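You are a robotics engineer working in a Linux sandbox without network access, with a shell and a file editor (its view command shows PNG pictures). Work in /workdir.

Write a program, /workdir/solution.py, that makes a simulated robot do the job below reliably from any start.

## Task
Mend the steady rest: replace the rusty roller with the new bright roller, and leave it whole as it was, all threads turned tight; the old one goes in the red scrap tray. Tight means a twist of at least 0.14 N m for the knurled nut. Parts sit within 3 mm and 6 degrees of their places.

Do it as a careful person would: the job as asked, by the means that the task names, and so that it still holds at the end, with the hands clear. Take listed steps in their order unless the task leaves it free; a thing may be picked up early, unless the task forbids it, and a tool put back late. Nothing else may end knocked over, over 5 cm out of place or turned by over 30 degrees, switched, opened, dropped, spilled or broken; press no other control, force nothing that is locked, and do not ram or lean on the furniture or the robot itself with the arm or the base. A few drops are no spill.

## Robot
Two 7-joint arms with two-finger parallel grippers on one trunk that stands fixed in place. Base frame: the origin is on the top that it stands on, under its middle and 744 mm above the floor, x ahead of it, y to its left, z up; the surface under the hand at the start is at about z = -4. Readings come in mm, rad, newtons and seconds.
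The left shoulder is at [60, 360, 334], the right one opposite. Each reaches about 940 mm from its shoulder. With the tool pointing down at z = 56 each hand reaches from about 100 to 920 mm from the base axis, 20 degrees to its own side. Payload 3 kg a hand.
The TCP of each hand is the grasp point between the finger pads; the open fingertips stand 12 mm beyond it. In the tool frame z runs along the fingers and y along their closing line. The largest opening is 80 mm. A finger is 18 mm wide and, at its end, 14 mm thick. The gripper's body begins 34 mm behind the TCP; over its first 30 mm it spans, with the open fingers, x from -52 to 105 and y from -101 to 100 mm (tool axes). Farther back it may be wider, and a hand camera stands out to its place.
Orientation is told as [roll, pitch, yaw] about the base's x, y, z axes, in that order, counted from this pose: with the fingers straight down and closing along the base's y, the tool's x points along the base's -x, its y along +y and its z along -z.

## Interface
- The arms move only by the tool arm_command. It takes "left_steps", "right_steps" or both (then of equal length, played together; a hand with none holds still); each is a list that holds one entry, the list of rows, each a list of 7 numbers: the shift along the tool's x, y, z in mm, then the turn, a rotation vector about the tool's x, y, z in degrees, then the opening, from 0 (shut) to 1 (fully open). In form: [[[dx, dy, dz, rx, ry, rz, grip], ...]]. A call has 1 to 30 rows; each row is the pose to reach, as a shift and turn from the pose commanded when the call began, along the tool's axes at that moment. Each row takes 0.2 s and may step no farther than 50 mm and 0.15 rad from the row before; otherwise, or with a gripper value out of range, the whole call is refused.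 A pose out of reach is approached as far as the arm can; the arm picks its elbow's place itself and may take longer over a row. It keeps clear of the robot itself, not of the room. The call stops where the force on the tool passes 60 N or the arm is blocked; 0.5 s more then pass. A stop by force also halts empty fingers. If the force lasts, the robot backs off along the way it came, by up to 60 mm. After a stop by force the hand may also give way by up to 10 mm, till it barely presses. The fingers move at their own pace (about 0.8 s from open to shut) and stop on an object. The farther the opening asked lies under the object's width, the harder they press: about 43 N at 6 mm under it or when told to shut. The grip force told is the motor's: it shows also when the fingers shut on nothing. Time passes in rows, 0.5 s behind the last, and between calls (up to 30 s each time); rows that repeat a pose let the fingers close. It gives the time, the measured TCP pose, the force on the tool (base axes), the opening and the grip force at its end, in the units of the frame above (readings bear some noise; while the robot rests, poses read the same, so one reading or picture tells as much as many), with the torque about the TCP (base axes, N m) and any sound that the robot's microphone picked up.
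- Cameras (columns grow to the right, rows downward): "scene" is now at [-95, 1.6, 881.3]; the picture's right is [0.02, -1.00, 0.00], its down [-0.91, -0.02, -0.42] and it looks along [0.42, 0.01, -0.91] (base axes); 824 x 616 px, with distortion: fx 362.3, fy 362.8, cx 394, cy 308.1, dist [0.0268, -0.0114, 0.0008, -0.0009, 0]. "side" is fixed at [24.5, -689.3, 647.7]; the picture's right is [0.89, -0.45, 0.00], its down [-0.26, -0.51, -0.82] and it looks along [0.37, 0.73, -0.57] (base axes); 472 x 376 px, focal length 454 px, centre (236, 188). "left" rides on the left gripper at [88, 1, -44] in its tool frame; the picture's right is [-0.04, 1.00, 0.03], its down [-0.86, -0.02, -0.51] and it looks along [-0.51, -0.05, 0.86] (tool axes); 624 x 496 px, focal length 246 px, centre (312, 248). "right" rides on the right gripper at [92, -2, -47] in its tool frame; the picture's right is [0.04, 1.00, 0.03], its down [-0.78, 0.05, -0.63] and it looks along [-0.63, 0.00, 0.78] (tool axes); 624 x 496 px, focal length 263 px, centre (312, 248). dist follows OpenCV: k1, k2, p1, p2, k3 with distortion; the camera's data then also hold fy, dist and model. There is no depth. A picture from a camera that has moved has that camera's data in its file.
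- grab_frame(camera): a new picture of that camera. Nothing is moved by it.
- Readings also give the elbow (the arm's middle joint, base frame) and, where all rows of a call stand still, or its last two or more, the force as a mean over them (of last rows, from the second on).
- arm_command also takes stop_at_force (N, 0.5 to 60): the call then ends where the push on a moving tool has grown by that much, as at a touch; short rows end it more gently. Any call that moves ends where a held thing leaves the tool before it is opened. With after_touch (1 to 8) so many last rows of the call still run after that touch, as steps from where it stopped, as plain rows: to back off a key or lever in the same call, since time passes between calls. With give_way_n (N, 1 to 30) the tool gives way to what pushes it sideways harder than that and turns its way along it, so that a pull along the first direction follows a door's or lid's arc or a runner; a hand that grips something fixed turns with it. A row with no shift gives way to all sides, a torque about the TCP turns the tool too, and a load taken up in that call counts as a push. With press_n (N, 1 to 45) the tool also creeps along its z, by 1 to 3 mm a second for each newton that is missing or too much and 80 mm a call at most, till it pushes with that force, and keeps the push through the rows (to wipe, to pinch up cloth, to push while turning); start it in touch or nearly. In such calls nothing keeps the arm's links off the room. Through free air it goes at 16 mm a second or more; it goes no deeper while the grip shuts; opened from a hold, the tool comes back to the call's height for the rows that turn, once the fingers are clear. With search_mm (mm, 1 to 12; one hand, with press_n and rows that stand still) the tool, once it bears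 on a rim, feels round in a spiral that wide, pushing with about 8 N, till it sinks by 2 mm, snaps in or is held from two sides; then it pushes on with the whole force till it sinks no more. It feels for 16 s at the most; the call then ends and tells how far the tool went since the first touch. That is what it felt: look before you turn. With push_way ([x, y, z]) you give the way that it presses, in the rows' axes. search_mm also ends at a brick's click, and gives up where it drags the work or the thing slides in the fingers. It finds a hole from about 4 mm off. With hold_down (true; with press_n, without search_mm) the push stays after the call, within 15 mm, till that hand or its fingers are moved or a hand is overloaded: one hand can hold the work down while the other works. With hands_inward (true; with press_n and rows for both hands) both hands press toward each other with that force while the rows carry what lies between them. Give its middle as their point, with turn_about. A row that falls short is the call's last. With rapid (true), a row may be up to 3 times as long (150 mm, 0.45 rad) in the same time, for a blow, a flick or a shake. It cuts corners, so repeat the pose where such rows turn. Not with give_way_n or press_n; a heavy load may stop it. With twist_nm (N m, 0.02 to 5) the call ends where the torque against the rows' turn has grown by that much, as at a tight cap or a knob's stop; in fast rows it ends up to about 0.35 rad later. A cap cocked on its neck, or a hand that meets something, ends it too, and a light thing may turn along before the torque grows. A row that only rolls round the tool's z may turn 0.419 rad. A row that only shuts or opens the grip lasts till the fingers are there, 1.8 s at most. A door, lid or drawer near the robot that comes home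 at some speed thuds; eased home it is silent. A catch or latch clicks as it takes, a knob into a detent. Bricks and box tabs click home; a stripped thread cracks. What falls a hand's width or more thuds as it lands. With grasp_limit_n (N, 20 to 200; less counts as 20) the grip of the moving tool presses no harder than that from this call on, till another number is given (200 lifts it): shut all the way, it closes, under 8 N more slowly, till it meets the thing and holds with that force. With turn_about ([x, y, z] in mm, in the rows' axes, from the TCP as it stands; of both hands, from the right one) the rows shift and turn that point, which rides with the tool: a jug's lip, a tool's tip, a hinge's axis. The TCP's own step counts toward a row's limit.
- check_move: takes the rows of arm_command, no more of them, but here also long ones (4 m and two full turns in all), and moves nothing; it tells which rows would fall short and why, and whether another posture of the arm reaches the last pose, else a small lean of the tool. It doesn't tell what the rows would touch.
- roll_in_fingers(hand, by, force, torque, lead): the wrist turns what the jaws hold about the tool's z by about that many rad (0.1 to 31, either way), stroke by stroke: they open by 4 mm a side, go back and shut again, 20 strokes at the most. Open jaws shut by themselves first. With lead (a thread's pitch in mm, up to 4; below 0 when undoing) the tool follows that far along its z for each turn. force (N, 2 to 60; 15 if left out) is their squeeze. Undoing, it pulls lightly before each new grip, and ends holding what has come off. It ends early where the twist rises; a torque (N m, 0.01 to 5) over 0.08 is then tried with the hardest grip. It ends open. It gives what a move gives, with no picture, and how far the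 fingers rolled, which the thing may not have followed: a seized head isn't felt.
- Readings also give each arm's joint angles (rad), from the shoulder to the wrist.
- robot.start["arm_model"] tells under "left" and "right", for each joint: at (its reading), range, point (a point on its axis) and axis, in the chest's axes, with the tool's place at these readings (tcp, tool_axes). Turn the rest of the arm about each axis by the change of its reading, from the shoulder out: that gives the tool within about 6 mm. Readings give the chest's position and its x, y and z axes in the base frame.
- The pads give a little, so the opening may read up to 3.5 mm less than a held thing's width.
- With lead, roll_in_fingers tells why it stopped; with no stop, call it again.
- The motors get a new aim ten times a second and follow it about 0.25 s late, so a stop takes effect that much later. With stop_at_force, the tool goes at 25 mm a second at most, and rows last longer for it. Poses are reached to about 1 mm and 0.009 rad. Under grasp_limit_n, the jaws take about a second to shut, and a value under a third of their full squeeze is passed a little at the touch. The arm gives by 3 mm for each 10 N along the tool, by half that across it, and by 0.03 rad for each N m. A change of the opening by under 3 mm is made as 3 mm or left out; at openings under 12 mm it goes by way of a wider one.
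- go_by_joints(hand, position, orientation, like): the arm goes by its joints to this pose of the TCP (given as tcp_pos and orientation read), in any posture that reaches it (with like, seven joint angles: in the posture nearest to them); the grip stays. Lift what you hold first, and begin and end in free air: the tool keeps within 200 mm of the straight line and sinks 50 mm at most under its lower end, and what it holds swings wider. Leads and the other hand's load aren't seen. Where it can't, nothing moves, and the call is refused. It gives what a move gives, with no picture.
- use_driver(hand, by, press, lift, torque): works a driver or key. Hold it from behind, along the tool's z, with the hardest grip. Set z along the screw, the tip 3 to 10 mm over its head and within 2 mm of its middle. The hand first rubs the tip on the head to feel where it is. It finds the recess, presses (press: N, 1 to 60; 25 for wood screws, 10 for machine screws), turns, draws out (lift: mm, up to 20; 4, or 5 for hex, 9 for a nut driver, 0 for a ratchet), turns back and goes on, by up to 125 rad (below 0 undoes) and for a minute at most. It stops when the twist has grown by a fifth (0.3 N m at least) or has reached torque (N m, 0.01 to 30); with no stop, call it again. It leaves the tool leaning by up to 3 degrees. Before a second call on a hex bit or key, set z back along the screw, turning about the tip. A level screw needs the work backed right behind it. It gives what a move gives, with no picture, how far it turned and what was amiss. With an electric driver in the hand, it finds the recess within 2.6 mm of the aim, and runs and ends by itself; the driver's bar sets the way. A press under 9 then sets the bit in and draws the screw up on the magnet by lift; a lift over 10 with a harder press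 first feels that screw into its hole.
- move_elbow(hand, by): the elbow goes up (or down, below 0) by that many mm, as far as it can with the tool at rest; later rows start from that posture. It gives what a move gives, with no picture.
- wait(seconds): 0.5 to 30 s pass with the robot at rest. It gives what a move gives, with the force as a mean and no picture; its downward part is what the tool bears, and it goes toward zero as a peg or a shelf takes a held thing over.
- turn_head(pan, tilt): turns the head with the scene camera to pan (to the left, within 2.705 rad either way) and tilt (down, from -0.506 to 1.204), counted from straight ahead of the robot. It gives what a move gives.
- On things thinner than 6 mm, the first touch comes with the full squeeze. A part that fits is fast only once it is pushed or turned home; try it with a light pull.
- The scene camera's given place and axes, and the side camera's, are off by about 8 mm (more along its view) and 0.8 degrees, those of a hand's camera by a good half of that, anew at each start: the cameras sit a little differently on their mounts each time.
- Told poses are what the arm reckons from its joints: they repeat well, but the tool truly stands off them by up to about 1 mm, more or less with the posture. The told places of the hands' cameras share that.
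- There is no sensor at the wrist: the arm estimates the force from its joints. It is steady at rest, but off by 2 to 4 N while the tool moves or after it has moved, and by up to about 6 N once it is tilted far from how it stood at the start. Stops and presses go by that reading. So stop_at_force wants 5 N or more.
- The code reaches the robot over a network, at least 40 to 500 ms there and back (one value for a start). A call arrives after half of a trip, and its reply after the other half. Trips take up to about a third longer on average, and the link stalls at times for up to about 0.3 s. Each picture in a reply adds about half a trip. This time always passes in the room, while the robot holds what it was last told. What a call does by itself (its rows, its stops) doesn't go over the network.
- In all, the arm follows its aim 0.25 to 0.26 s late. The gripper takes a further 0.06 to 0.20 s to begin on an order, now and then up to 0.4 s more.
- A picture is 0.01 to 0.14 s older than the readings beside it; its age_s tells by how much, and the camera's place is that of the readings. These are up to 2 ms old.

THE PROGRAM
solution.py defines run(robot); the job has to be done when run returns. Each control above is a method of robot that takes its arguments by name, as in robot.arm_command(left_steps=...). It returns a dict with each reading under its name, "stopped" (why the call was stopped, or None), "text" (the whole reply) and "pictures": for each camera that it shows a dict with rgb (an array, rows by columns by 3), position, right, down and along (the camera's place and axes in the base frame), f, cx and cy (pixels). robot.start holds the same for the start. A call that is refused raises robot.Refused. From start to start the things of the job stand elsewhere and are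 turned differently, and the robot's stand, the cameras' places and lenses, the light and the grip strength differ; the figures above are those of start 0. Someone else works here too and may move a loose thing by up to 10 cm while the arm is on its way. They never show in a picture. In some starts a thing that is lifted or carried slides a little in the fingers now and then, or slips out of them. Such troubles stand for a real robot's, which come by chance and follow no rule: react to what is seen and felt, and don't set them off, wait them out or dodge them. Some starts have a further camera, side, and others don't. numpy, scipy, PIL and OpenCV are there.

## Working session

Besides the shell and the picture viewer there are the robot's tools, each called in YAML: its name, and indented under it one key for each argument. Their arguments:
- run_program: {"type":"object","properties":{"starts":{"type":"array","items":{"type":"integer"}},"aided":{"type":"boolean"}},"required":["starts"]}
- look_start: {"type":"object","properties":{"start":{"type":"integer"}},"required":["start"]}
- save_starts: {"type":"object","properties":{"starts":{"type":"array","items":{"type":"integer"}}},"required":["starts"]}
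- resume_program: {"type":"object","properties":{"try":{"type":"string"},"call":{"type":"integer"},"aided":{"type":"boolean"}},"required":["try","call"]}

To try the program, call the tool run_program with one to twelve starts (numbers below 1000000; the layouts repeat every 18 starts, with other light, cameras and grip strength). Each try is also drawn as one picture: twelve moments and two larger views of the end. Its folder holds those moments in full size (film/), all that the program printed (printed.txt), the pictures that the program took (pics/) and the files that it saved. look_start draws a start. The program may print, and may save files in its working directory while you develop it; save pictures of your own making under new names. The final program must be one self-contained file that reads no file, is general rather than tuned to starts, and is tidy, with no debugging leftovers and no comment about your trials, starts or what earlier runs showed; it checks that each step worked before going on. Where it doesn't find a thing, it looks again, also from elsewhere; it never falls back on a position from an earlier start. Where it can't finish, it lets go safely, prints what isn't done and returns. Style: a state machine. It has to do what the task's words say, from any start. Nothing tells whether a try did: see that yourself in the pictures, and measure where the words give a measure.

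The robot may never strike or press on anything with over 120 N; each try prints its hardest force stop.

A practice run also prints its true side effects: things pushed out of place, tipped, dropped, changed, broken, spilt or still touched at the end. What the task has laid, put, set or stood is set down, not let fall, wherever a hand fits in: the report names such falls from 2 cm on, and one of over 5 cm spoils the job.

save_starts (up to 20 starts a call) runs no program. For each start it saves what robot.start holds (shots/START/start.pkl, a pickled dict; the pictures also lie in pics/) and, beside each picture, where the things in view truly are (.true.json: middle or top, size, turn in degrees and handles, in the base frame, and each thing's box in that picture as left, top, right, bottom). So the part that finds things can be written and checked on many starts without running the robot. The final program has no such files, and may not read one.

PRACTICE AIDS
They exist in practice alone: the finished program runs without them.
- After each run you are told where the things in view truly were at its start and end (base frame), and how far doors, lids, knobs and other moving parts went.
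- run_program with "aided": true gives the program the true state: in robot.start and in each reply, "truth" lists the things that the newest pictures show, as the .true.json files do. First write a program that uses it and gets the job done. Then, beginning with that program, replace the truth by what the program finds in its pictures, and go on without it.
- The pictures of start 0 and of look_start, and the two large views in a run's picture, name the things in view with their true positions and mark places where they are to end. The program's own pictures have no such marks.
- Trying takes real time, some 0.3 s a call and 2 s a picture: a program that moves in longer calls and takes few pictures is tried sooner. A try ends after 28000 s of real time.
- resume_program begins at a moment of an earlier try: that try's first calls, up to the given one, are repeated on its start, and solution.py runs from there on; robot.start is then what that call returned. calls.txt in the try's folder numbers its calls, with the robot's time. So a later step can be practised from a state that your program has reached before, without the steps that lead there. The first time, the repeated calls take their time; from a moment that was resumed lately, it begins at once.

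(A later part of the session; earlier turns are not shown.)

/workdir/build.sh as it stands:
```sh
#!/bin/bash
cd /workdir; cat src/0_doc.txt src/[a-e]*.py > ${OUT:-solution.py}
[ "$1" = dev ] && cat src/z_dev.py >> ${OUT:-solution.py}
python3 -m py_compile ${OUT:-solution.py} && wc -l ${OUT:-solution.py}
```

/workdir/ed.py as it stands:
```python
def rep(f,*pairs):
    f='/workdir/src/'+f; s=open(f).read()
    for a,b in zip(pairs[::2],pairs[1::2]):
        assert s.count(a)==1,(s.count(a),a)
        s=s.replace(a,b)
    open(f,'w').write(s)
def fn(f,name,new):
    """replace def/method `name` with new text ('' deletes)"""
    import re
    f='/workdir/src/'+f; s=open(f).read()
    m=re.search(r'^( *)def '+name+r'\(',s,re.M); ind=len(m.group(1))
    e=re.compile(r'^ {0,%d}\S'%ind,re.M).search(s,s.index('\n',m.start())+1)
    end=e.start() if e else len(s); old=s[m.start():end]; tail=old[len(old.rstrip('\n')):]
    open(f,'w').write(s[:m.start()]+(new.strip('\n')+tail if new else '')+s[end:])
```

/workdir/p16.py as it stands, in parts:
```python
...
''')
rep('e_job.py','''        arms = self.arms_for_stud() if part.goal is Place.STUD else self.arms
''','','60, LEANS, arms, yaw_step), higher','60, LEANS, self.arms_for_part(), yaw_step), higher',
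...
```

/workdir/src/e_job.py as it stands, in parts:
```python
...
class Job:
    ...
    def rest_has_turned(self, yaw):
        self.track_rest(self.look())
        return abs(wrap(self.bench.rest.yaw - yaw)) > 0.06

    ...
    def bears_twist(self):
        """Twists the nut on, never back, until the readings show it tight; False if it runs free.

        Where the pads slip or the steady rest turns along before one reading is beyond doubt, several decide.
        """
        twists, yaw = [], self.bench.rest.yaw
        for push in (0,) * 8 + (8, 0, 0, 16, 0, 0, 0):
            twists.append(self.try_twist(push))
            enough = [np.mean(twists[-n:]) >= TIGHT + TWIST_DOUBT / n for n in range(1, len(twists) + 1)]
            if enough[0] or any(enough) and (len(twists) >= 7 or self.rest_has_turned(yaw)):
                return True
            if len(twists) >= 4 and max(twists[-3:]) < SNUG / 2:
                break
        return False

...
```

run_program:
  starts: [107,105,102,114,111,112,117,116,101,113,115,100]

```text
start 107: the program ran to its end; ended at 994 s after 359 calls; force stops 0; side effects: none; picture: runs/033_start107/film.png
truly, at the start (base frame, mm): bright roller middle [212.0, 158.0, 43.0], turned -104.0 degrees; thrust collar middle [212.0, 158.0, 58.0], turned -104.0 degrees; bright roller middle [310.0, 418.0, 7.0], turned 131.0 degrees; thrust collar middle [275.0, 97.0, 58.0], turned -104.0 degrees; bright roller middle [296.0, 183.0, 43.0], turned -104.0 degrees; thrust collar middle [296.0, 183.0, 58.0], turned -104.0 degrees; knurled nut middle [212.0, 158.0, 71.0], turned -104.0 degrees; knurled nut middle [275.0, 97.0, 71.0], turned -104.0 degrees; knurled nut middle [296.0, 183.0, 71.0], turned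 -104.0 degrees; rusty roller middle [275.0, 97.0, 43.0], turned -104.0 degrees; red scrap tray top [239.0, -108.0, 1.0], turned -87.0 degrees; leaflet middle [532.0, 120.0, 130.0], turned -83.0 degrees; marker pen middle [500.0, 658.0, 6.0], turned -23.0 degrees; steady rest middle [258.0, 147.0, 36.0], turned -104.0 degrees
truly, at the end (base frame, mm): bright roller middle [212.0, 158.0, 43.0], turned -104.0 degrees; thrust collar middle [212.0, 158.0, 58.0], turned -104.0 degrees; bright roller middle [275.0, 97.0, 43.0], turned 97.0 degrees; thrust collar middle [275.0, 98.0, 58.0], turned -104.0 degrees; bright roller middle [296.0, 183.0, 43.0], turned -104.0 degrees; thrust collar middle [296.0, 183.0, 58.0], turned -104.0 degrees; knurled nut middle [212.0, 158.0, 71.0], turned -104.0 degrees; knurled nut middle [275.0, 97.0, 71.0], turned -170.0 degrees; knurled nut middle [296.0, 183.0, 71.0], turned -104.0 degrees; rusty roller middle [239.0, -108.0, 11.0], turned -129.0 degrees; red scrap tray top [239.0, -108.0, 1.0], turned -87.0 degrees; marker pen middle [500.0, 658.0, 6.0], turned -23.0 degrees
The steady rest is mended.

start 105: the program ran to its end; ended at 861 s after 367 calls; force stops 0; side effects: none; picture: runs/033_start105/film.png
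truly, at the start (base frame, mm): bright roller middle [271.0, 54.0, 33.0], turned -85.0 degrees; thrust collar middle [271.0, 54.0, 46.0], turned -85.0 degrees; bright roller middle [53.0, 208.0, -1.0], turned -84.0 degrees; thrust collar middle [343.0, 20.0, 46.0], turned -85.0 degrees; bright roller middle [336.0, 100.0, 33.0], turned -85.0 degrees; thrust collar middle [336.0, 100.0, 46.0], turned -85.0 degrees; knurled nut middle [271.0, 54.0, 58.0], turned -85.0 degrees; knurled nut middle [343.0, 20.0, 60.0], turned 54.0 degrees; knurled nut middle [336.0, 100.0, 58.0], turned -85.0 degrees; rusty roller middle [343.0, 20.0, 33.0], turned -85.0 degrees; red scrap tray top [301.0, -198.0, -6.0], turned -80.0 degrees; leaflet middle [583.0, 184.0, 132.0], turned -85.0 degrees; oilstone middle [639.0, -343.0, 1.0], turned -35.0 degrees; marker pen middle [634.0, 558.0, -1.0], turned -71.0 degrees; red scrap tray middle [301.0, -198.0, 4.0], turned -80.0 degrees; steady rest middle [314.0, 58.0, 26.0], turned -85.0 degrees
truly, at the end (base frame, mm): bright roller middle [270.0, 55.0, 33.0], turned -86.0 degrees; thrust collar middle [270.0, 55.0, 46.0], turned -86.0 degrees; bright roller middle [342.0, 21.0, 33.0], turned -121.0 degrees; thrust collar middle [342.0, 21.0, 46.0], turned -85.0 degrees; bright roller middle [336.0, 100.0, 33.0], turned -86.0 degrees; thrust collar middle [336.0, 100.0, 46.0], turned -86.0 degrees; knurled nut middle [270.0, 55.0, 58.0], turned -86.0 degrees; knurled nut middle [342.0, 21.0, 58.0], turned -108.0 degrees; knurled nut middle [336.0, 100.0, 58.0], turned -86.0 degrees; rusty roller middle [299.0, -199.0, 3.0], turned -111.0 degrees; red scrap tray top [301.0, -198.0, -6.0], turned -80.0 degrees
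LAY_ASIDE: the nut has slipped out of the fingers
PICK_UP: the rusty roller has slipped out of the fingers
SCRAP: the rusty roller has slipped out of the fingers
PICK_UP: the rusty roller has slipped out of the fingers
The steady rest is mended.

start 102: the program ran to its end; ended at 1001 s after 444 calls; force stops 0; side effects: none; picture: runs/033_start102/film.png
truly, at the start (base frame, mm): bright roller middle [296.0, 108.0, 34.0], turned -99.0 degrees; thrust collar middle [296.0, 108.0, 48.0], turned -99.0 degrees; bright roller middle [225.0, 316.0, 0.0], turned -162.0 degrees; thrust collar middle [359.0, 57.0, 48.0], turned -99.0 degrees; bright roller middle [372.0, 137.0, 34.0], turned -99.0 degrees; thrust collar middle [372.0, 137.0, 48.0], turned -99.0 degrees; knurled nut middle [296.0, 108.0, 60.0], turned -99.0 degrees; knurled nut middle [359.0, 57.0, 60.0], turned 115.0 degrees; knurled nut middle [372.0, 137.0, 60.0], turned -99.0 degrees; rusty roller middle [359.0, 57.0, 34.0], turned -99.0 degrees; red scrap tray top [309.0, -194.0, -5.0], turned -94.0 degrees; leaflet middle [602.0, 8.0, 133.0], turned -91.0 degrees; marker pen middle [615.0, 519.0, 0.0], turned -13.0 degrees; steady rest middle [340.0, 101.0, 27.0], turned -99.0 degrees; red scrap tray middle [309.0, -194.0, 6.0], turned -94.0 degrees; oilstone middle [654.0, -360.0, 2.0], turned -102.0 degrees
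truly, at the end (base frame, mm): bright roller middle [296.0, 108.0, 34.0], turned -99.0 degrees; thrust collar middle [296.0, 108.0, 48.0], turned -99.0 degrees; bright roller middle [359.0, 57.0, 34.0], turned -134.0 degrees; thrust collar middle [359.0, 57.0, 48.0], turned -110.0 degrees; bright roller middle [372.0, 137.0, 34.0], turned -99.0 degrees; thrust collar middle [372.0, 137.0, 48.0], turned -99.0 degrees; knurled nut middle [296.0, 108.0, 60.0], turned -99.0 degrees; knurled nut middle [359.0, 57.0, 60.0], turned -171.0 degrees; knurled nut middle [372.0, 137.0, 60.0], turned -99.0 degrees; rusty roller middle [310.0, -193.0, 4.0], turned -120.0 degrees; red scrap tray top [309.0, -194.0, -5.0], turned -94.0 degrees
PICK_UP: the collar has slipped out of the fingers
PICK_UP: the collar has slipped out of the fingers
LAY_ASIDE: the collar has slipped out of the fingers
PICK_UP: the new roller could not be taken
The steady rest is mended.

start 114: the program ran to its end; ended at 1037 s after 347 calls; force stops 0; side effects: none; picture: runs/033_start114/film.png
truly, at the start (base frame, mm): bright roller middle [236.0, 95.0, 39.0], turned -90.0 degrees; thrust collar middle [236.0, 95.0, 54.0], turned -90.0 degrees; bright roller middle [239.0, 341.0, 4.0], turned -62.0 degrees; thrust collar middle [309.0, 53.0, 54.0], turned -90.0 degrees; bright roller middle [309.0, 136.0, 39.0], turned -90.0 degrees; thrust collar middle [309.0, 136.0, 54.0], turned -90.0 degrees; knurled nut middle [236.0, 95.0, 66.0], turned -90.0 degrees; knurled nut middle [309.0, 53.0, 66.0], turned -90.0 degrees; knurled nut middle [309.0, 136.0, 66.0], turned -90.0 degrees; rusty roller middle [309.0, 53.0, 39.0], turned -90.0 degrees; red scrap tray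 top [254.0, -186.0, 0.0], turned -90.0 degrees; leaflet middle [561.0, 15.0, 122.0], turned -87.0 degrees; marker pen middle [608.0, 556.0, 4.0], turned -46.0 degrees
truly, at the end (base frame, mm): bright roller middle [236.0, 95.0, 39.0], turned -90.0 degrees; thrust collar middle [236.0, 95.0, 54.0], turned -90.0 degrees; bright roller middle [308.0, 53.0, 39.0], turned -123.0 degrees; thrust collar middle [308.0, 53.0, 54.0], turned -91.0 degrees; bright roller middle [309.0, 136.0, 39.0], turned -90.0 degrees; thrust collar middle [309.0, 136.0, 54.0], turned -90.0 degrees; knurled nut middle [236.0, 95.0, 66.0], turned -90.0 degrees; knurled nut middle [308.0, 53.0, 66.0], turned 142.0 degrees; knurled nut middle [309.0, 136.0, 66.0], turned -90.0 degrees; rusty roller middle [254.0, -186.0, 9.0], turned -106.0 degrees; red scrap tray top [254.0, -186.0, 0.0], turned -90.0 degrees
The steady rest is mended.

start 111: the program ran to its end; ended at 967 s after 351 calls; force stops 0; side effects: none; picture: runs/033_start111/film.png
truly, at the start (base frame, mm): bright roller middle [231.0, 40.0, 39.0], turned -86.0 degrees; thrust collar middle [231.0, 40.0, 54.0], turned -86.0 degrees; bright roller middle [204.0, 204.0, 5.0], turned 119.0 degrees; thrust collar middle [306.0, 3.0, 54.0], turned -86.0 degrees; bright roller middle [301.0, 86.0, 39.0], turned -86.0 degrees; thrust collar middle [301.0, 86.0, 54.0], turned -86.0 degrees; knurled nut middle [231.0, 40.0, 66.0], turned -86.0 degrees; knurled nut middle [306.0, 3.0, 67.0], turned 36.0 degrees; knurled nut middle [301.0, 86.0, 66.0], turned -86.0 degrees; rusty roller middle [306.0, 3.0, 39.0], turned -86.0 degrees; red scrap tray top [240.0, -250.0, 0.0], turned -99.0 degrees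; leaflet middle [548.0, 17.0, 132.0], turned -89.0 degrees; red scrap tray middle [240.0, -250.0, 11.0], turned -99.0 degrees; steady rest middle [276.0, 43.0, 33.0], turned -86.0 degrees
truly, at the end (base frame, mm): bright roller middle [231.0, 40.0, 39.0], turned -86.0 degrees; thrust collar middle [231.0, 40.0, 54.0], turned -86.0 degrees; bright roller middle [306.0, 3.0, 39.0], turned 99.0 degrees; thrust collar middle [306.0, 3.0, 54.0], turned -86.0 degrees; bright roller middle [301.0, 86.0, 39.0], turned -86.0 degrees; thrust collar middle [301.0, 86.0, 54.0], turned -86.0 degrees; knurled nut middle [231.0, 40.0, 66.0], turned -86.0 degrees; knurled nut middle [306.0, 3.0, 66.0], turned 110.0 degrees; knurled nut middle [301.0, 86.0, 66.0], turned -86.0 degrees; rusty roller middle [273.0, -230.0, 9.0], turned -156.0 degrees; red scrap tray top [240.0, -250.0, 0.0], turned -99.0 degrees; marker pen middle [594.0, 564.0, 4.0], turned -87.0 degrees
The steady rest is mended.

start 112: the program ran to its end; ended at 958 s after 353 calls; force stops 0; side effects: none; picture: runs/033_start112/film.png
truly, at the start (base frame, mm): bright roller middle [249.0, 33.0, 37.0], turned -90.0 degrees; thrust collar middle [249.0, 33.0, 52.0], turned -90.0 degrees; bright roller middle [246.0, 221.0, 3.0], turned -173.0 degrees; thrust collar middle [322.0, -9.0, 52.0], turned -90.0 degrees; bright roller middle [321.0, 75.0, 37.0], turned -90.0 degrees; thrust collar middle [321.0, 75.0, 52.0], turned -90.0 degrees; knurled nut middle [249.0, 33.0, 64.0], turned -90.0 degrees; knurled nut middle [322.0, -9.0, 64.0], turned 87.0 degrees; knurled nut middle [321.0, 75.0, 64.0], turned -90.0 degrees; rusty roller middle [322.0, -9.0, 37.0], turned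 -90.0 degrees; red scrap tray top [269.0, -287.0, -2.0], turned -90.0 degrees; leaflet middle [555.0, 47.0, 130.0], turned -89.0 degrees; steady rest middle [294.0, 33.0, 31.0], turned -90.0 degrees; red scrap tray middle [269.0, -287.0, 9.0], turned -90.0 degrees; marker pen middle [507.0, 450.0, 3.0], turned -82.0 degrees
truly, at the end (base frame, mm): bright roller middle [248.0, 34.0, 37.0], turned -90.0 degrees; thrust collar middle [248.0, 34.0, 52.0], turned -90.0 degrees; bright roller middle [320.0, -8.0, 37.0], turned 167.0 degrees; thrust collar middle [320.0, -8.0, 52.0], turned -90.0 degrees; bright roller middle [320.0, 75.0, 37.0], turned -90.0 degrees; thrust collar middle [320.0, 75.0, 52.0], turned -90.0 degrees; knurled nut middle [248.0, 34.0, 64.0], turned -90.0 degrees; knurled nut middle [320.0, -8.0, 64.0], turned 58.0 degrees; knurled nut middle [320.0, 75.0, 64.0], turned -90.0 degrees; rusty roller middle [270.0, -287.0, 7.0], turned -124.0 degrees; red scrap tray top [269.0, -287.0, -2.0], turned -90.0 degrees; marker pen middle [507.0, 450.0, 3.0], turned -82.0 degrees
The steady rest is mended.

start 117: the program ran to its end; ended at 953 s after 429 calls; force stops 0; side effects: none; picture: runs/033_start117/film.png
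truly, at the start (base frame, mm): bright roller middle [281.0, 35.0, 42.0], turned -92.0 degrees; thrust collar middle [281.0, 35.0, 57.0], turned -92.0 degrees; bright roller middle [325.0, 327.0, 6.0], turned 56.0 degrees; thrust collar middle [353.0, -9.0, 57.0], turned -92.0 degrees; bright roller middle [356.0, 76.0, 42.0], turned -92.0 degrees; thrust collar middle [356.0, 76.0, 57.0], turned -92.0 degrees; knurled nut middle [281.0, 35.0, 69.0], turned -92.0 degrees; knurled nut middle [353.0, -9.0, 69.0], turned -92.0 degrees; knurled nut middle [356.0, 76.0, 69.0], turned -92.0 degrees; rusty roller middle [353.0, -9.0, 42.0], turned -92.0 degrees; red scrap tray top [266.0, -247.0, 1.0], turned -80.0 degrees; leaflet middle [577.0, -5.0, 125.0], turned -94.0 degrees; marker pen middle [682.0, 525.0, 6.0], turned -103.0 degrees; steady rest middle [327.0, 34.0, 35.0], turned -92.0 degrees
truly, at the end (base frame, mm): bright roller middle [281.0, 35.0, 42.0], turned -92.0 degrees; thrust collar middle [281.0, 36.0, 57.0], turned -92.0 degrees; bright roller middle [353.0, -9.0, 42.0], turned 39.0 degrees; thrust collar middle [354.0, -9.0, 57.0], turned -93.0 degrees; bright roller middle [356.0, 76.0, 42.0], turned -92.0 degrees; thrust collar middle [356.0, 76.0, 57.0], turned -92.0 degrees; knurled nut middle [281.0, 35.0, 69.0], turned -92.0 degrees; knurled nut middle [353.0, -9.0, 69.0], turned 111.0 degrees; knurled nut middle [356.0, 76.0, 69.0], turned -92.0 degrees; rusty roller middle [291.0, -233.0, 11.0], turned -128.0 degrees; red scrap tray top [266.0, -247.0, 1.0], turned -80.0 degrees
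The steady rest is mended.

start 116: the program ran to its end; ended at 952 s after 325 calls; force stops 0; side effects: none; picture: runs/033_start116/film.png
truly, at the start (base frame, mm): bright roller middle [298.0, -60.0, 41.0], turned -82.0 degrees; thrust collar middle [298.0, -60.0, 55.0], turned -82.0 degrees; bright roller middle [242.0, 254.0, 9.0], turned -112.0 degrees; thrust collar middle [371.0, -88.0, 55.0], turned -82.0 degrees; bright roller middle [359.0, -11.0, 41.0], turned -82.0 degrees; thrust collar middle [359.0, -11.0, 55.0], turned -82.0 degrees; knurled nut middle [298.0, -60.0, 66.0], turned -82.0 degrees; knurled nut middle [371.0, -88.0, 66.0], turned -82.0 degrees; knurled nut middle [359.0, -11.0, 66.0], turned -82.0 degrees; rusty roller middle [371.0, -88.0, 41.0], turned -82.0 degrees; red scrap tray top [275.0, -334.0, 4.0], turned -97.0 degrees; leaflet middle [596.0, -71.0, 130.0], turned -90.0 degrees; steady rest middle [340.0, -53.0, 35.0], turned -82.0 degrees; marker pen middle [640.0, 379.0, 9.0], turned -13.0 degrees; red scrap tray middle [275.0, -334.0, 16.0], turned -97.0 degrees; oilstone middle [661.0, -539.0, 10.0], turned -118.0 degrees
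truly, at the end (base frame, mm): bright roller middle [297.0, -59.0, 41.0], turned -82.0 degrees; thrust collar middle [297.0, -59.0, 55.0], turned -82.0 degrees; bright roller middle [370.0, -88.0, 41.0], turned -144.0 degrees; thrust collar middle [370.0, -88.0, 55.0], turned -82.0 degrees; bright roller middle [359.0, -11.0, 41.0], turned -82.0 degrees; thrust collar middle [359.0, -11.0, 55.0], turned -82.0 degrees; knurled nut middle [297.0, -59.0, 66.0], turned -82.0 degrees; knurled nut middle [370.0, -89.0, 66.0], turned 161.0 degrees; knurled nut middle [359.0, -11.0, 66.0], turned -82.0 degrees; rusty roller middle [302.0, -332.0, 13.0], turned -135.0 degrees; red scrap tray top [275.0, -334.0, 4.0], turned -97.0 degrees; red scrap tray middle [275.0, -334.0, 16.0], turned -97.0 degrees
The steady rest is mended.

start 101: the program ran to its end; ended at 807 s after 290 calls; force stops 0; side effects: none; picture: runs/033_start101/film.png
truly, at the start (base frame, mm): bright roller middle [186.0, 72.0, 41.0], turned -82.0 degrees; thrust collar middle [186.0, 72.0, 56.0], turned -82.0 degrees; bright roller middle [310.0, 258.0, 6.0], turned 99.0 degrees; thrust collar middle [265.0, 41.0, 56.0], turned -82.0 degrees; bright roller middle [253.0, 125.0, 41.0], turned -82.0 degrees; thrust collar middle [253.0, 125.0, 56.0], turned -82.0 degrees; knurled nut middle [186.0, 72.0, 68.0], turned -82.0 degrees; knurled nut middle [265.0, 41.0, 70.0], turned -36.0 degrees; knurled nut middle [253.0, 125.0, 68.0], turned -82.0 degrees; rusty roller middle [265.0, 41.0, 41.0], turned -82.0 degrees; red scrap tray top [193.0, -190.0, 0.0], turned -89.0 degrees; leaflet middle [509.0, 140.0, 123.0], turned -92.0 degrees; marker pen middle [486.0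, 628.0, 6.0], turned -26.0 degrees; steady rest middle [232.0, 79.0, 35.0], turned -82.0 degrees
truly, at the end (base frame, mm): bright roller middle [186.0, 72.0, 41.0], turned -82.0 degrees; thrust collar middle [186.0, 72.0, 56.0], turned -82.0 degrees; bright roller middle [265.0, 41.0, 41.0], turned 123.0 degrees; thrust collar middle [265.0, 41.0, 56.0], turned -81.0 degrees; bright roller middle [253.0, 125.0, 41.0], turned -82.0 degrees; thrust collar middle [253.0, 125.0, 56.0], turned -82.0 degrees; knurled nut middle [186.0, 72.0, 68.0], turned -82.0 degrees; knurled nut middle [265.0, 41.0, 68.0], turned 161.0 degrees; knurled nut middle [253.0, 125.0, 68.0], turned -82.0 degrees; rusty roller middle [195.0, -190.0, 10.0], turned -106.0 degrees; red scrap tray top [193.0, -190.0, 0.0], turned -89.0 degrees; marker pen middle [486.0, 628.0, 6.0], turned -26.0 degrees
LAY_ASIDE: the nut has slipped out of the fingers
The steady rest is mended.

start 113: the program ran to its end; ended at 972 s after 381 calls; force stops 0; side effects: none; picture: runs/033_start113/film.png
truly, at the start (base frame, mm): bright roller middle [283.0, 55.0, 41.0], turned -86.0 degrees; thrust collar middle [283.0, 55.0, 56.0], turned -86.0 degrees; bright roller middle [307.0, 334.0, 5.0], turned -64.0 degrees; thrust collar middle [361.0, 17.0, 56.0], turned -86.0 degrees; bright roller middle [355.0, 104.0, 41.0], turned -86.0 degrees; thrust collar middle [355.0, 104.0, 56.0], turned -86.0 degrees; knurled nut middle [283.0, 55.0, 69.0], turned -86.0 degrees; knurled nut middle [361.0, 17.0, 69.0], turned -86.0 degrees; knurled nut middle [355.0, 104.0, 69.0], turned -86.0 degrees; rusty roller middle [361.0, 17.0, 41.0], turned -86.0 degrees; red scrap tray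 top [287.0, -189.0, -1.0], turned -85.0 degrees; leaflet middle [616.0, 17.0, 136.0], turned -93.0 degrees; steady rest middle [330.0, 58.0, 34.0], turned -86.0 degrees; marker pen middle [662.0, 561.0, 4.0], turned -114.0 degrees; red scrap tray middle [287.0, -189.0, 10.0], turned -85.0 degrees
truly, at the end (base frame, mm): bright roller middle [282.0, 55.0, 41.0], turned -86.0 degrees; thrust collar middle [282.0, 55.0, 56.0], turned -86.0 degrees; bright roller middle [361.0, 17.0, 41.0], turned -83.0 degrees; thrust collar middle [361.0, 17.0, 56.0], turned -86.0 degrees; bright roller middle [355.0, 104.0, 41.0], turned -86.0 degrees; thrust collar middle [355.0, 104.0, 56.0], turned -86.0 degrees; knurled nut middle [282.0, 55.0, 69.0], turned -86.0 degrees; knurled nut middle [361.0, 17.0, 69.0], turned 101.0 degrees; knurled nut middle [355.0, 104.0, 69.0], turned -86.0 degrees; rusty roller middle [288.0, -187.0, 9.0], turned -101.0 degrees; red scrap tray top [287.0, -189.0, -1.0], turned -85.0 degrees
The steady rest is mended.

start 115: the program ran to its end; ended at 1264 s after 438 calls; force stops 0; side effects: none; picture: runs/033_start115/film.png
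truly, at the start (base frame, mm): bright roller middle [222.0, -10.0, 40.0], turned -85.0 degrees; thrust collar middle [222.0, -10.0, 55.0], turned -85.0 degrees; bright roller middle [217.0, 288.0, 5.0], turned -72.0 degrees; thrust collar middle [298.0, -45.0, 55.0], turned -85.0 degrees; bright roller middle [290.0, 39.0, 40.0], turned -85.0 degrees; thrust collar middle [290.0, 39.0, 55.0], turned -85.0 degrees; knurled nut middle [222.0, -10.0, 67.0], turned -85.0 degrees; knurled nut middle [298.0, -45.0, 67.0], turned 120.0 degrees; knurled nut middle [290.0, 39.0, 67.0], turned -85.0 degrees; rusty roller middle [298.0, -45.0, 40.0], turned -85.0 degrees; red scrap tray top [247.0, -251.0, 0.0], turned -83.0 degrees; leaflet middle [522.0, -9.0, 119.0], turned -77.0 degrees; oilstone middle [580.0, -486.0, 15.0], turned -84.0 degrees; red scrap tray middle [247.0, -251.0, 11.0], turned -83.0 degrees
truly, at the end (base frame, mm): bright roller middle [222.0, -9.0, 40.0], turned -85.0 degrees; thrust collar middle [222.0, -9.0, 55.0], turned -85.0 degrees; bright roller middle [297.0, -44.0, 40.0], turned -7.0 degrees; thrust collar middle [297.0, -44.0, 55.0], turned -80.0 degrees; bright roller middle [290.0, 39.0, 40.0], turned -85.0 degrees; thrust collar middle [290.0, 39.0, 55.0], turned -85.0 degrees; knurled nut middle [222.0, -9.0, 67.0], turned -85.0 degrees; knurled nut middle [297.0, -44.0, 67.0], turned 119.0 degrees; knurled nut middle [290.0, 39.0, 67.0], turned -85.0 degrees; rusty roller middle [247.0, -248.0, 9.0], turned -68.0 degrees; red scrap tray top [247.0, -251.0, 0.0], turned -83.0 degrees; marker pen middle [474.0, 523.0, 5.0], turned -64.0 degrees; oilstone middle [580.0, -486.0, 15.0], turned -84.0 degrees
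LAY_ASIDE: the collar has slipped out of the fingers
PICK_UP: the collar has slipped out of the fingers
PICK_UP: the collar has slipped out of the fingers
FIT: the collar has slipped out of the fingers
The steady rest is mended.

start 100: the program ran to its end; ended at 755 s after 320 calls; force stops 0; side effects: none; picture: runs/033_start100/film.png
truly, at the start (base frame, mm): bright roller middle [312.0, 14.0, 43.0], turned -83.0 degrees; thrust collar middle [312.0, 14.0, 57.0], turned -83.0 degrees; bright roller middle [316.0, 185.0, 8.0], turned -31.0 degrees; thrust collar middle [388.0, -17.0, 57.0], turned -83.0 degrees; bright roller middle [377.0, 65.0, 43.0], turned -83.0 degrees; thrust collar middle [377.0, 65.0, 57.0], turned -83.0 degrees; knurled nut middle [312.0, 14.0, 69.0], turned -83.0 degrees; knurled nut middle [388.0, -17.0, 69.0], turned -83.0 degrees; knurled nut middle [377.0, 65.0, 69.0], turned -83.0 degrees; rusty roller middle [388.0, -17.0, 43.0], turned -83.0 degrees; red scrap tray top [336.0, -257.0, 3.0], turned -81.0 degrees; oilstone middle [643.0, -454.0, 10.0], turned -89.0 degrees; leaflet middle [656.0, 116.0, 139.0], turned -92.0 degrees; red scrap tray middle [336.0, -257.0, 15.0], turned -81.0 degrees; steady rest middle [356.0, 20.0, 36.0], turned -83.0 degrees
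truly, at the end (base frame, mm): bright roller middle [312.0, 14.0, 43.0], turned -83.0 degrees; thrust collar middle [312.0, 14.0, 57.0], turned -83.0 degrees; bright roller middle [388.0, -17.0, 43.0], turned -49.0 degrees; thrust collar middle [388.0, -17.0, 57.0], turned -83.0 degrees; bright roller middle [377.0, 65.0, 43.0], turned -83.0 degrees; thrust collar middle [377.0, 65.0, 57.0], turned -83.0 degrees; knurled nut middle [312.0, 14.0, 69.0], turned -83.0 degrees; knurled nut middle [388.0, -17.0, 69.0], turned 145.0 degrees; knurled nut middle [377.0, 65.0, 69.0], turned -83.0 degrees; rusty roller middle [338.0, -258.0, 12.0], turned -108.0 degrees; red scrap tray top [336.0, -257.0, 3.0], turned -81.0 degrees
The steady rest is mended.
```

```bash
cd /workdir; for r in runs/033_*; do echo -n "${r#runs/033_}: "; grep -E "> (try_twist|bears_twist)" $r/trace.txt | awk '{printf "%s ", ($3=="True"?"T|":$3=="False"?"F|":$3)}'; echo; done; ./build.sh; python3 -m pyflakes solution.py 2>&1 | head; grep -nE "pickle|open\(|trace|DEV|start [0-9]|trial" solution.py; cp solution.py final_candidate.py
```

```text
start100: 0.15 0.16 0.15 0.17 0.30 0.32 T| 0.29 0.32 T| 0.33 T| 
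start101: -0.01 -0.01 0.00 0.00 F| 0.10 0.11 0.12 0.15 0.47 T| 0.36 T| 0.68 T| 
start102: 0.04 0.01 0.01 -0.01 F| 0.15 0.11 0.15 0.20 0.18 0.22 0.34 T| 0.34 T| 0.33 T| 
start105: 0.10 0.10 0.10 0.14 0.28 0.39 T| 0.34 T| 0.38 T| 
start107: 0.00 0.00 0.01 0.01 F| 0.12 0.13 0.29 0.47 T| 0.40 T| 0.46 T| 
start111: 0.02 0.07 0.14 0.02 -0.06 -0.05 F| -0.09 0.13 0.15 0.17 0.10 0.18 0.21 0.39 T| 0.19 0.32 T| 0.43 T| 
start112: 0.00 0.02 0.01 0.02 F| 0.08 0.04 0.26 0.30 T| 0.33 T| 0.30 0.21 0.20 0.23 0.21 0.15 0.18 T| 
start113: 0.01 -0.04 -0.06 0.01 F| 0.09 0.10 0.11 0.18 0.21 0.27 0.30 T| 0.27 0.23 0.31 T| 0.25 0.25 0.27 0.29 0.25 0.33 T| 
start114: 0.12 0.11 0.14 0.51 T| 0.47 T| 0.52 T| 
start115: 0.11 0.12 0.04 0.43 T| 0.39 T| 0.45 T| 
start116: 0.08 0.11 0.10 0.53 T| 0.46 T| 0.38 T| 
start117: 0.02 0.04 0.00 0.01 0.01 F| 0.17 0.11 0.12 0.15 0.20 0.22 0.29 T| 0.13 0.19 0.15 0.21 0.22 0.27 0.30 T| 0.16 0.17 0.18 0.23 0.15 0.22 0.28 T| 
1542 solution.py
python3.13: No module named pyflakes
875:    def in_the_open(self, view, part, pose):
1042:                       if abs(guess.origin[2] - z) < 7 and bench.in_the_open(view, part, guess)]
1360:            yield from [guess.origin for guess in guesses if bench.in_the_open(view, part, guess)][:3]
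```

View /workdir/runs/033_start105/film.png

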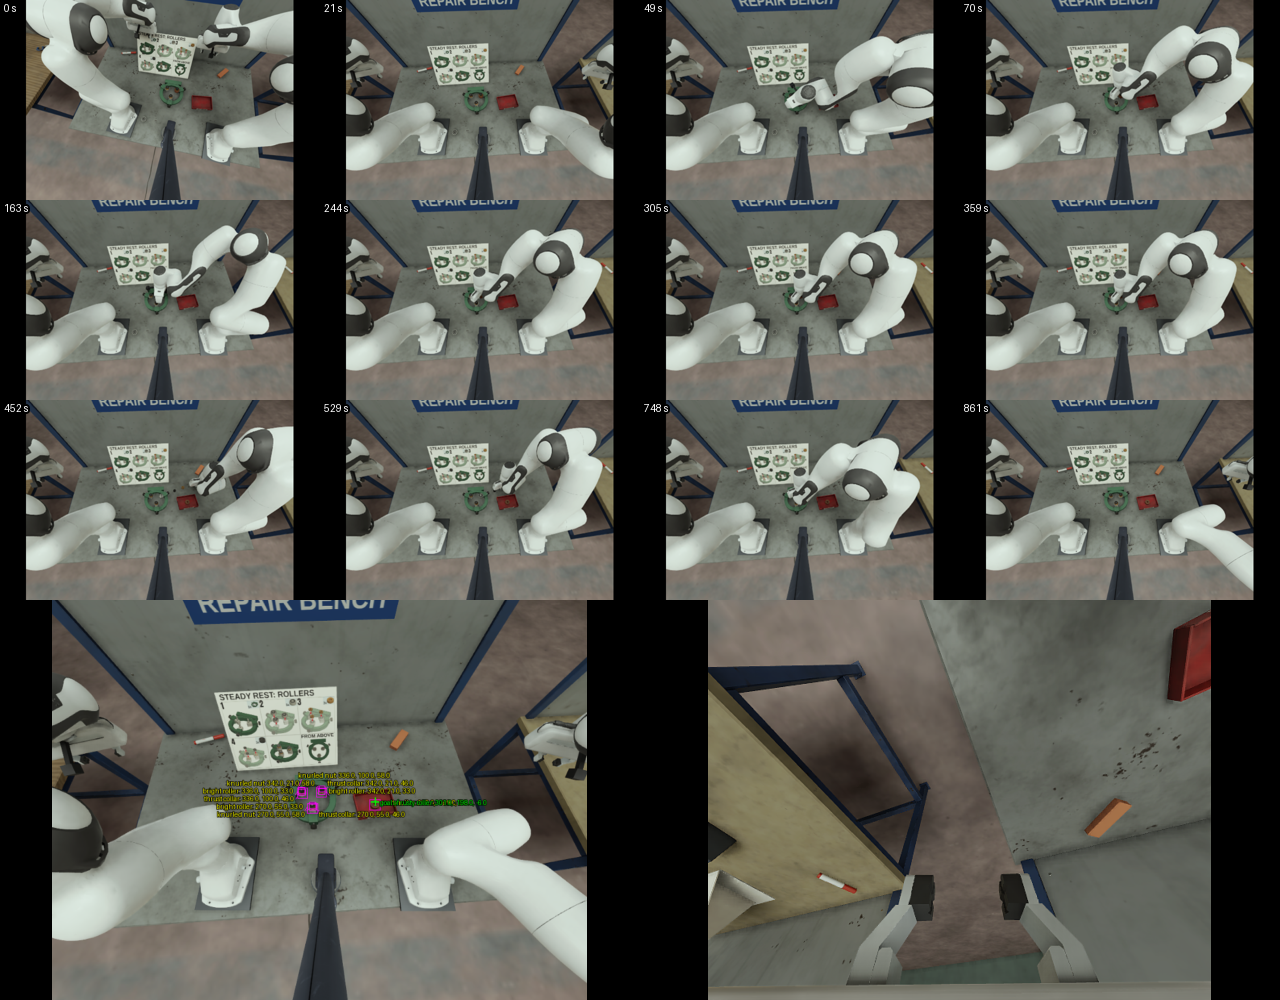

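```bash
cd /workdir && python3 - <<'E'
from ed import *
rep('e_job.py','''self.rest_has_turned(yaw)):
                return True
''','''self.rest_has_turned(yaw)):
                print(f"The nut bears a twist of {twists[-1]:.2f} N m.")
                return True
''')
E
./build.sh; cp solution.py final_candidate.py; python3 -c "import solution"; awk 'length>120' solution.py; tail -5 solution.py
```

```text
1543 solution.py
        return State.DONE


def run(robot):
    Job(robot).run()
```

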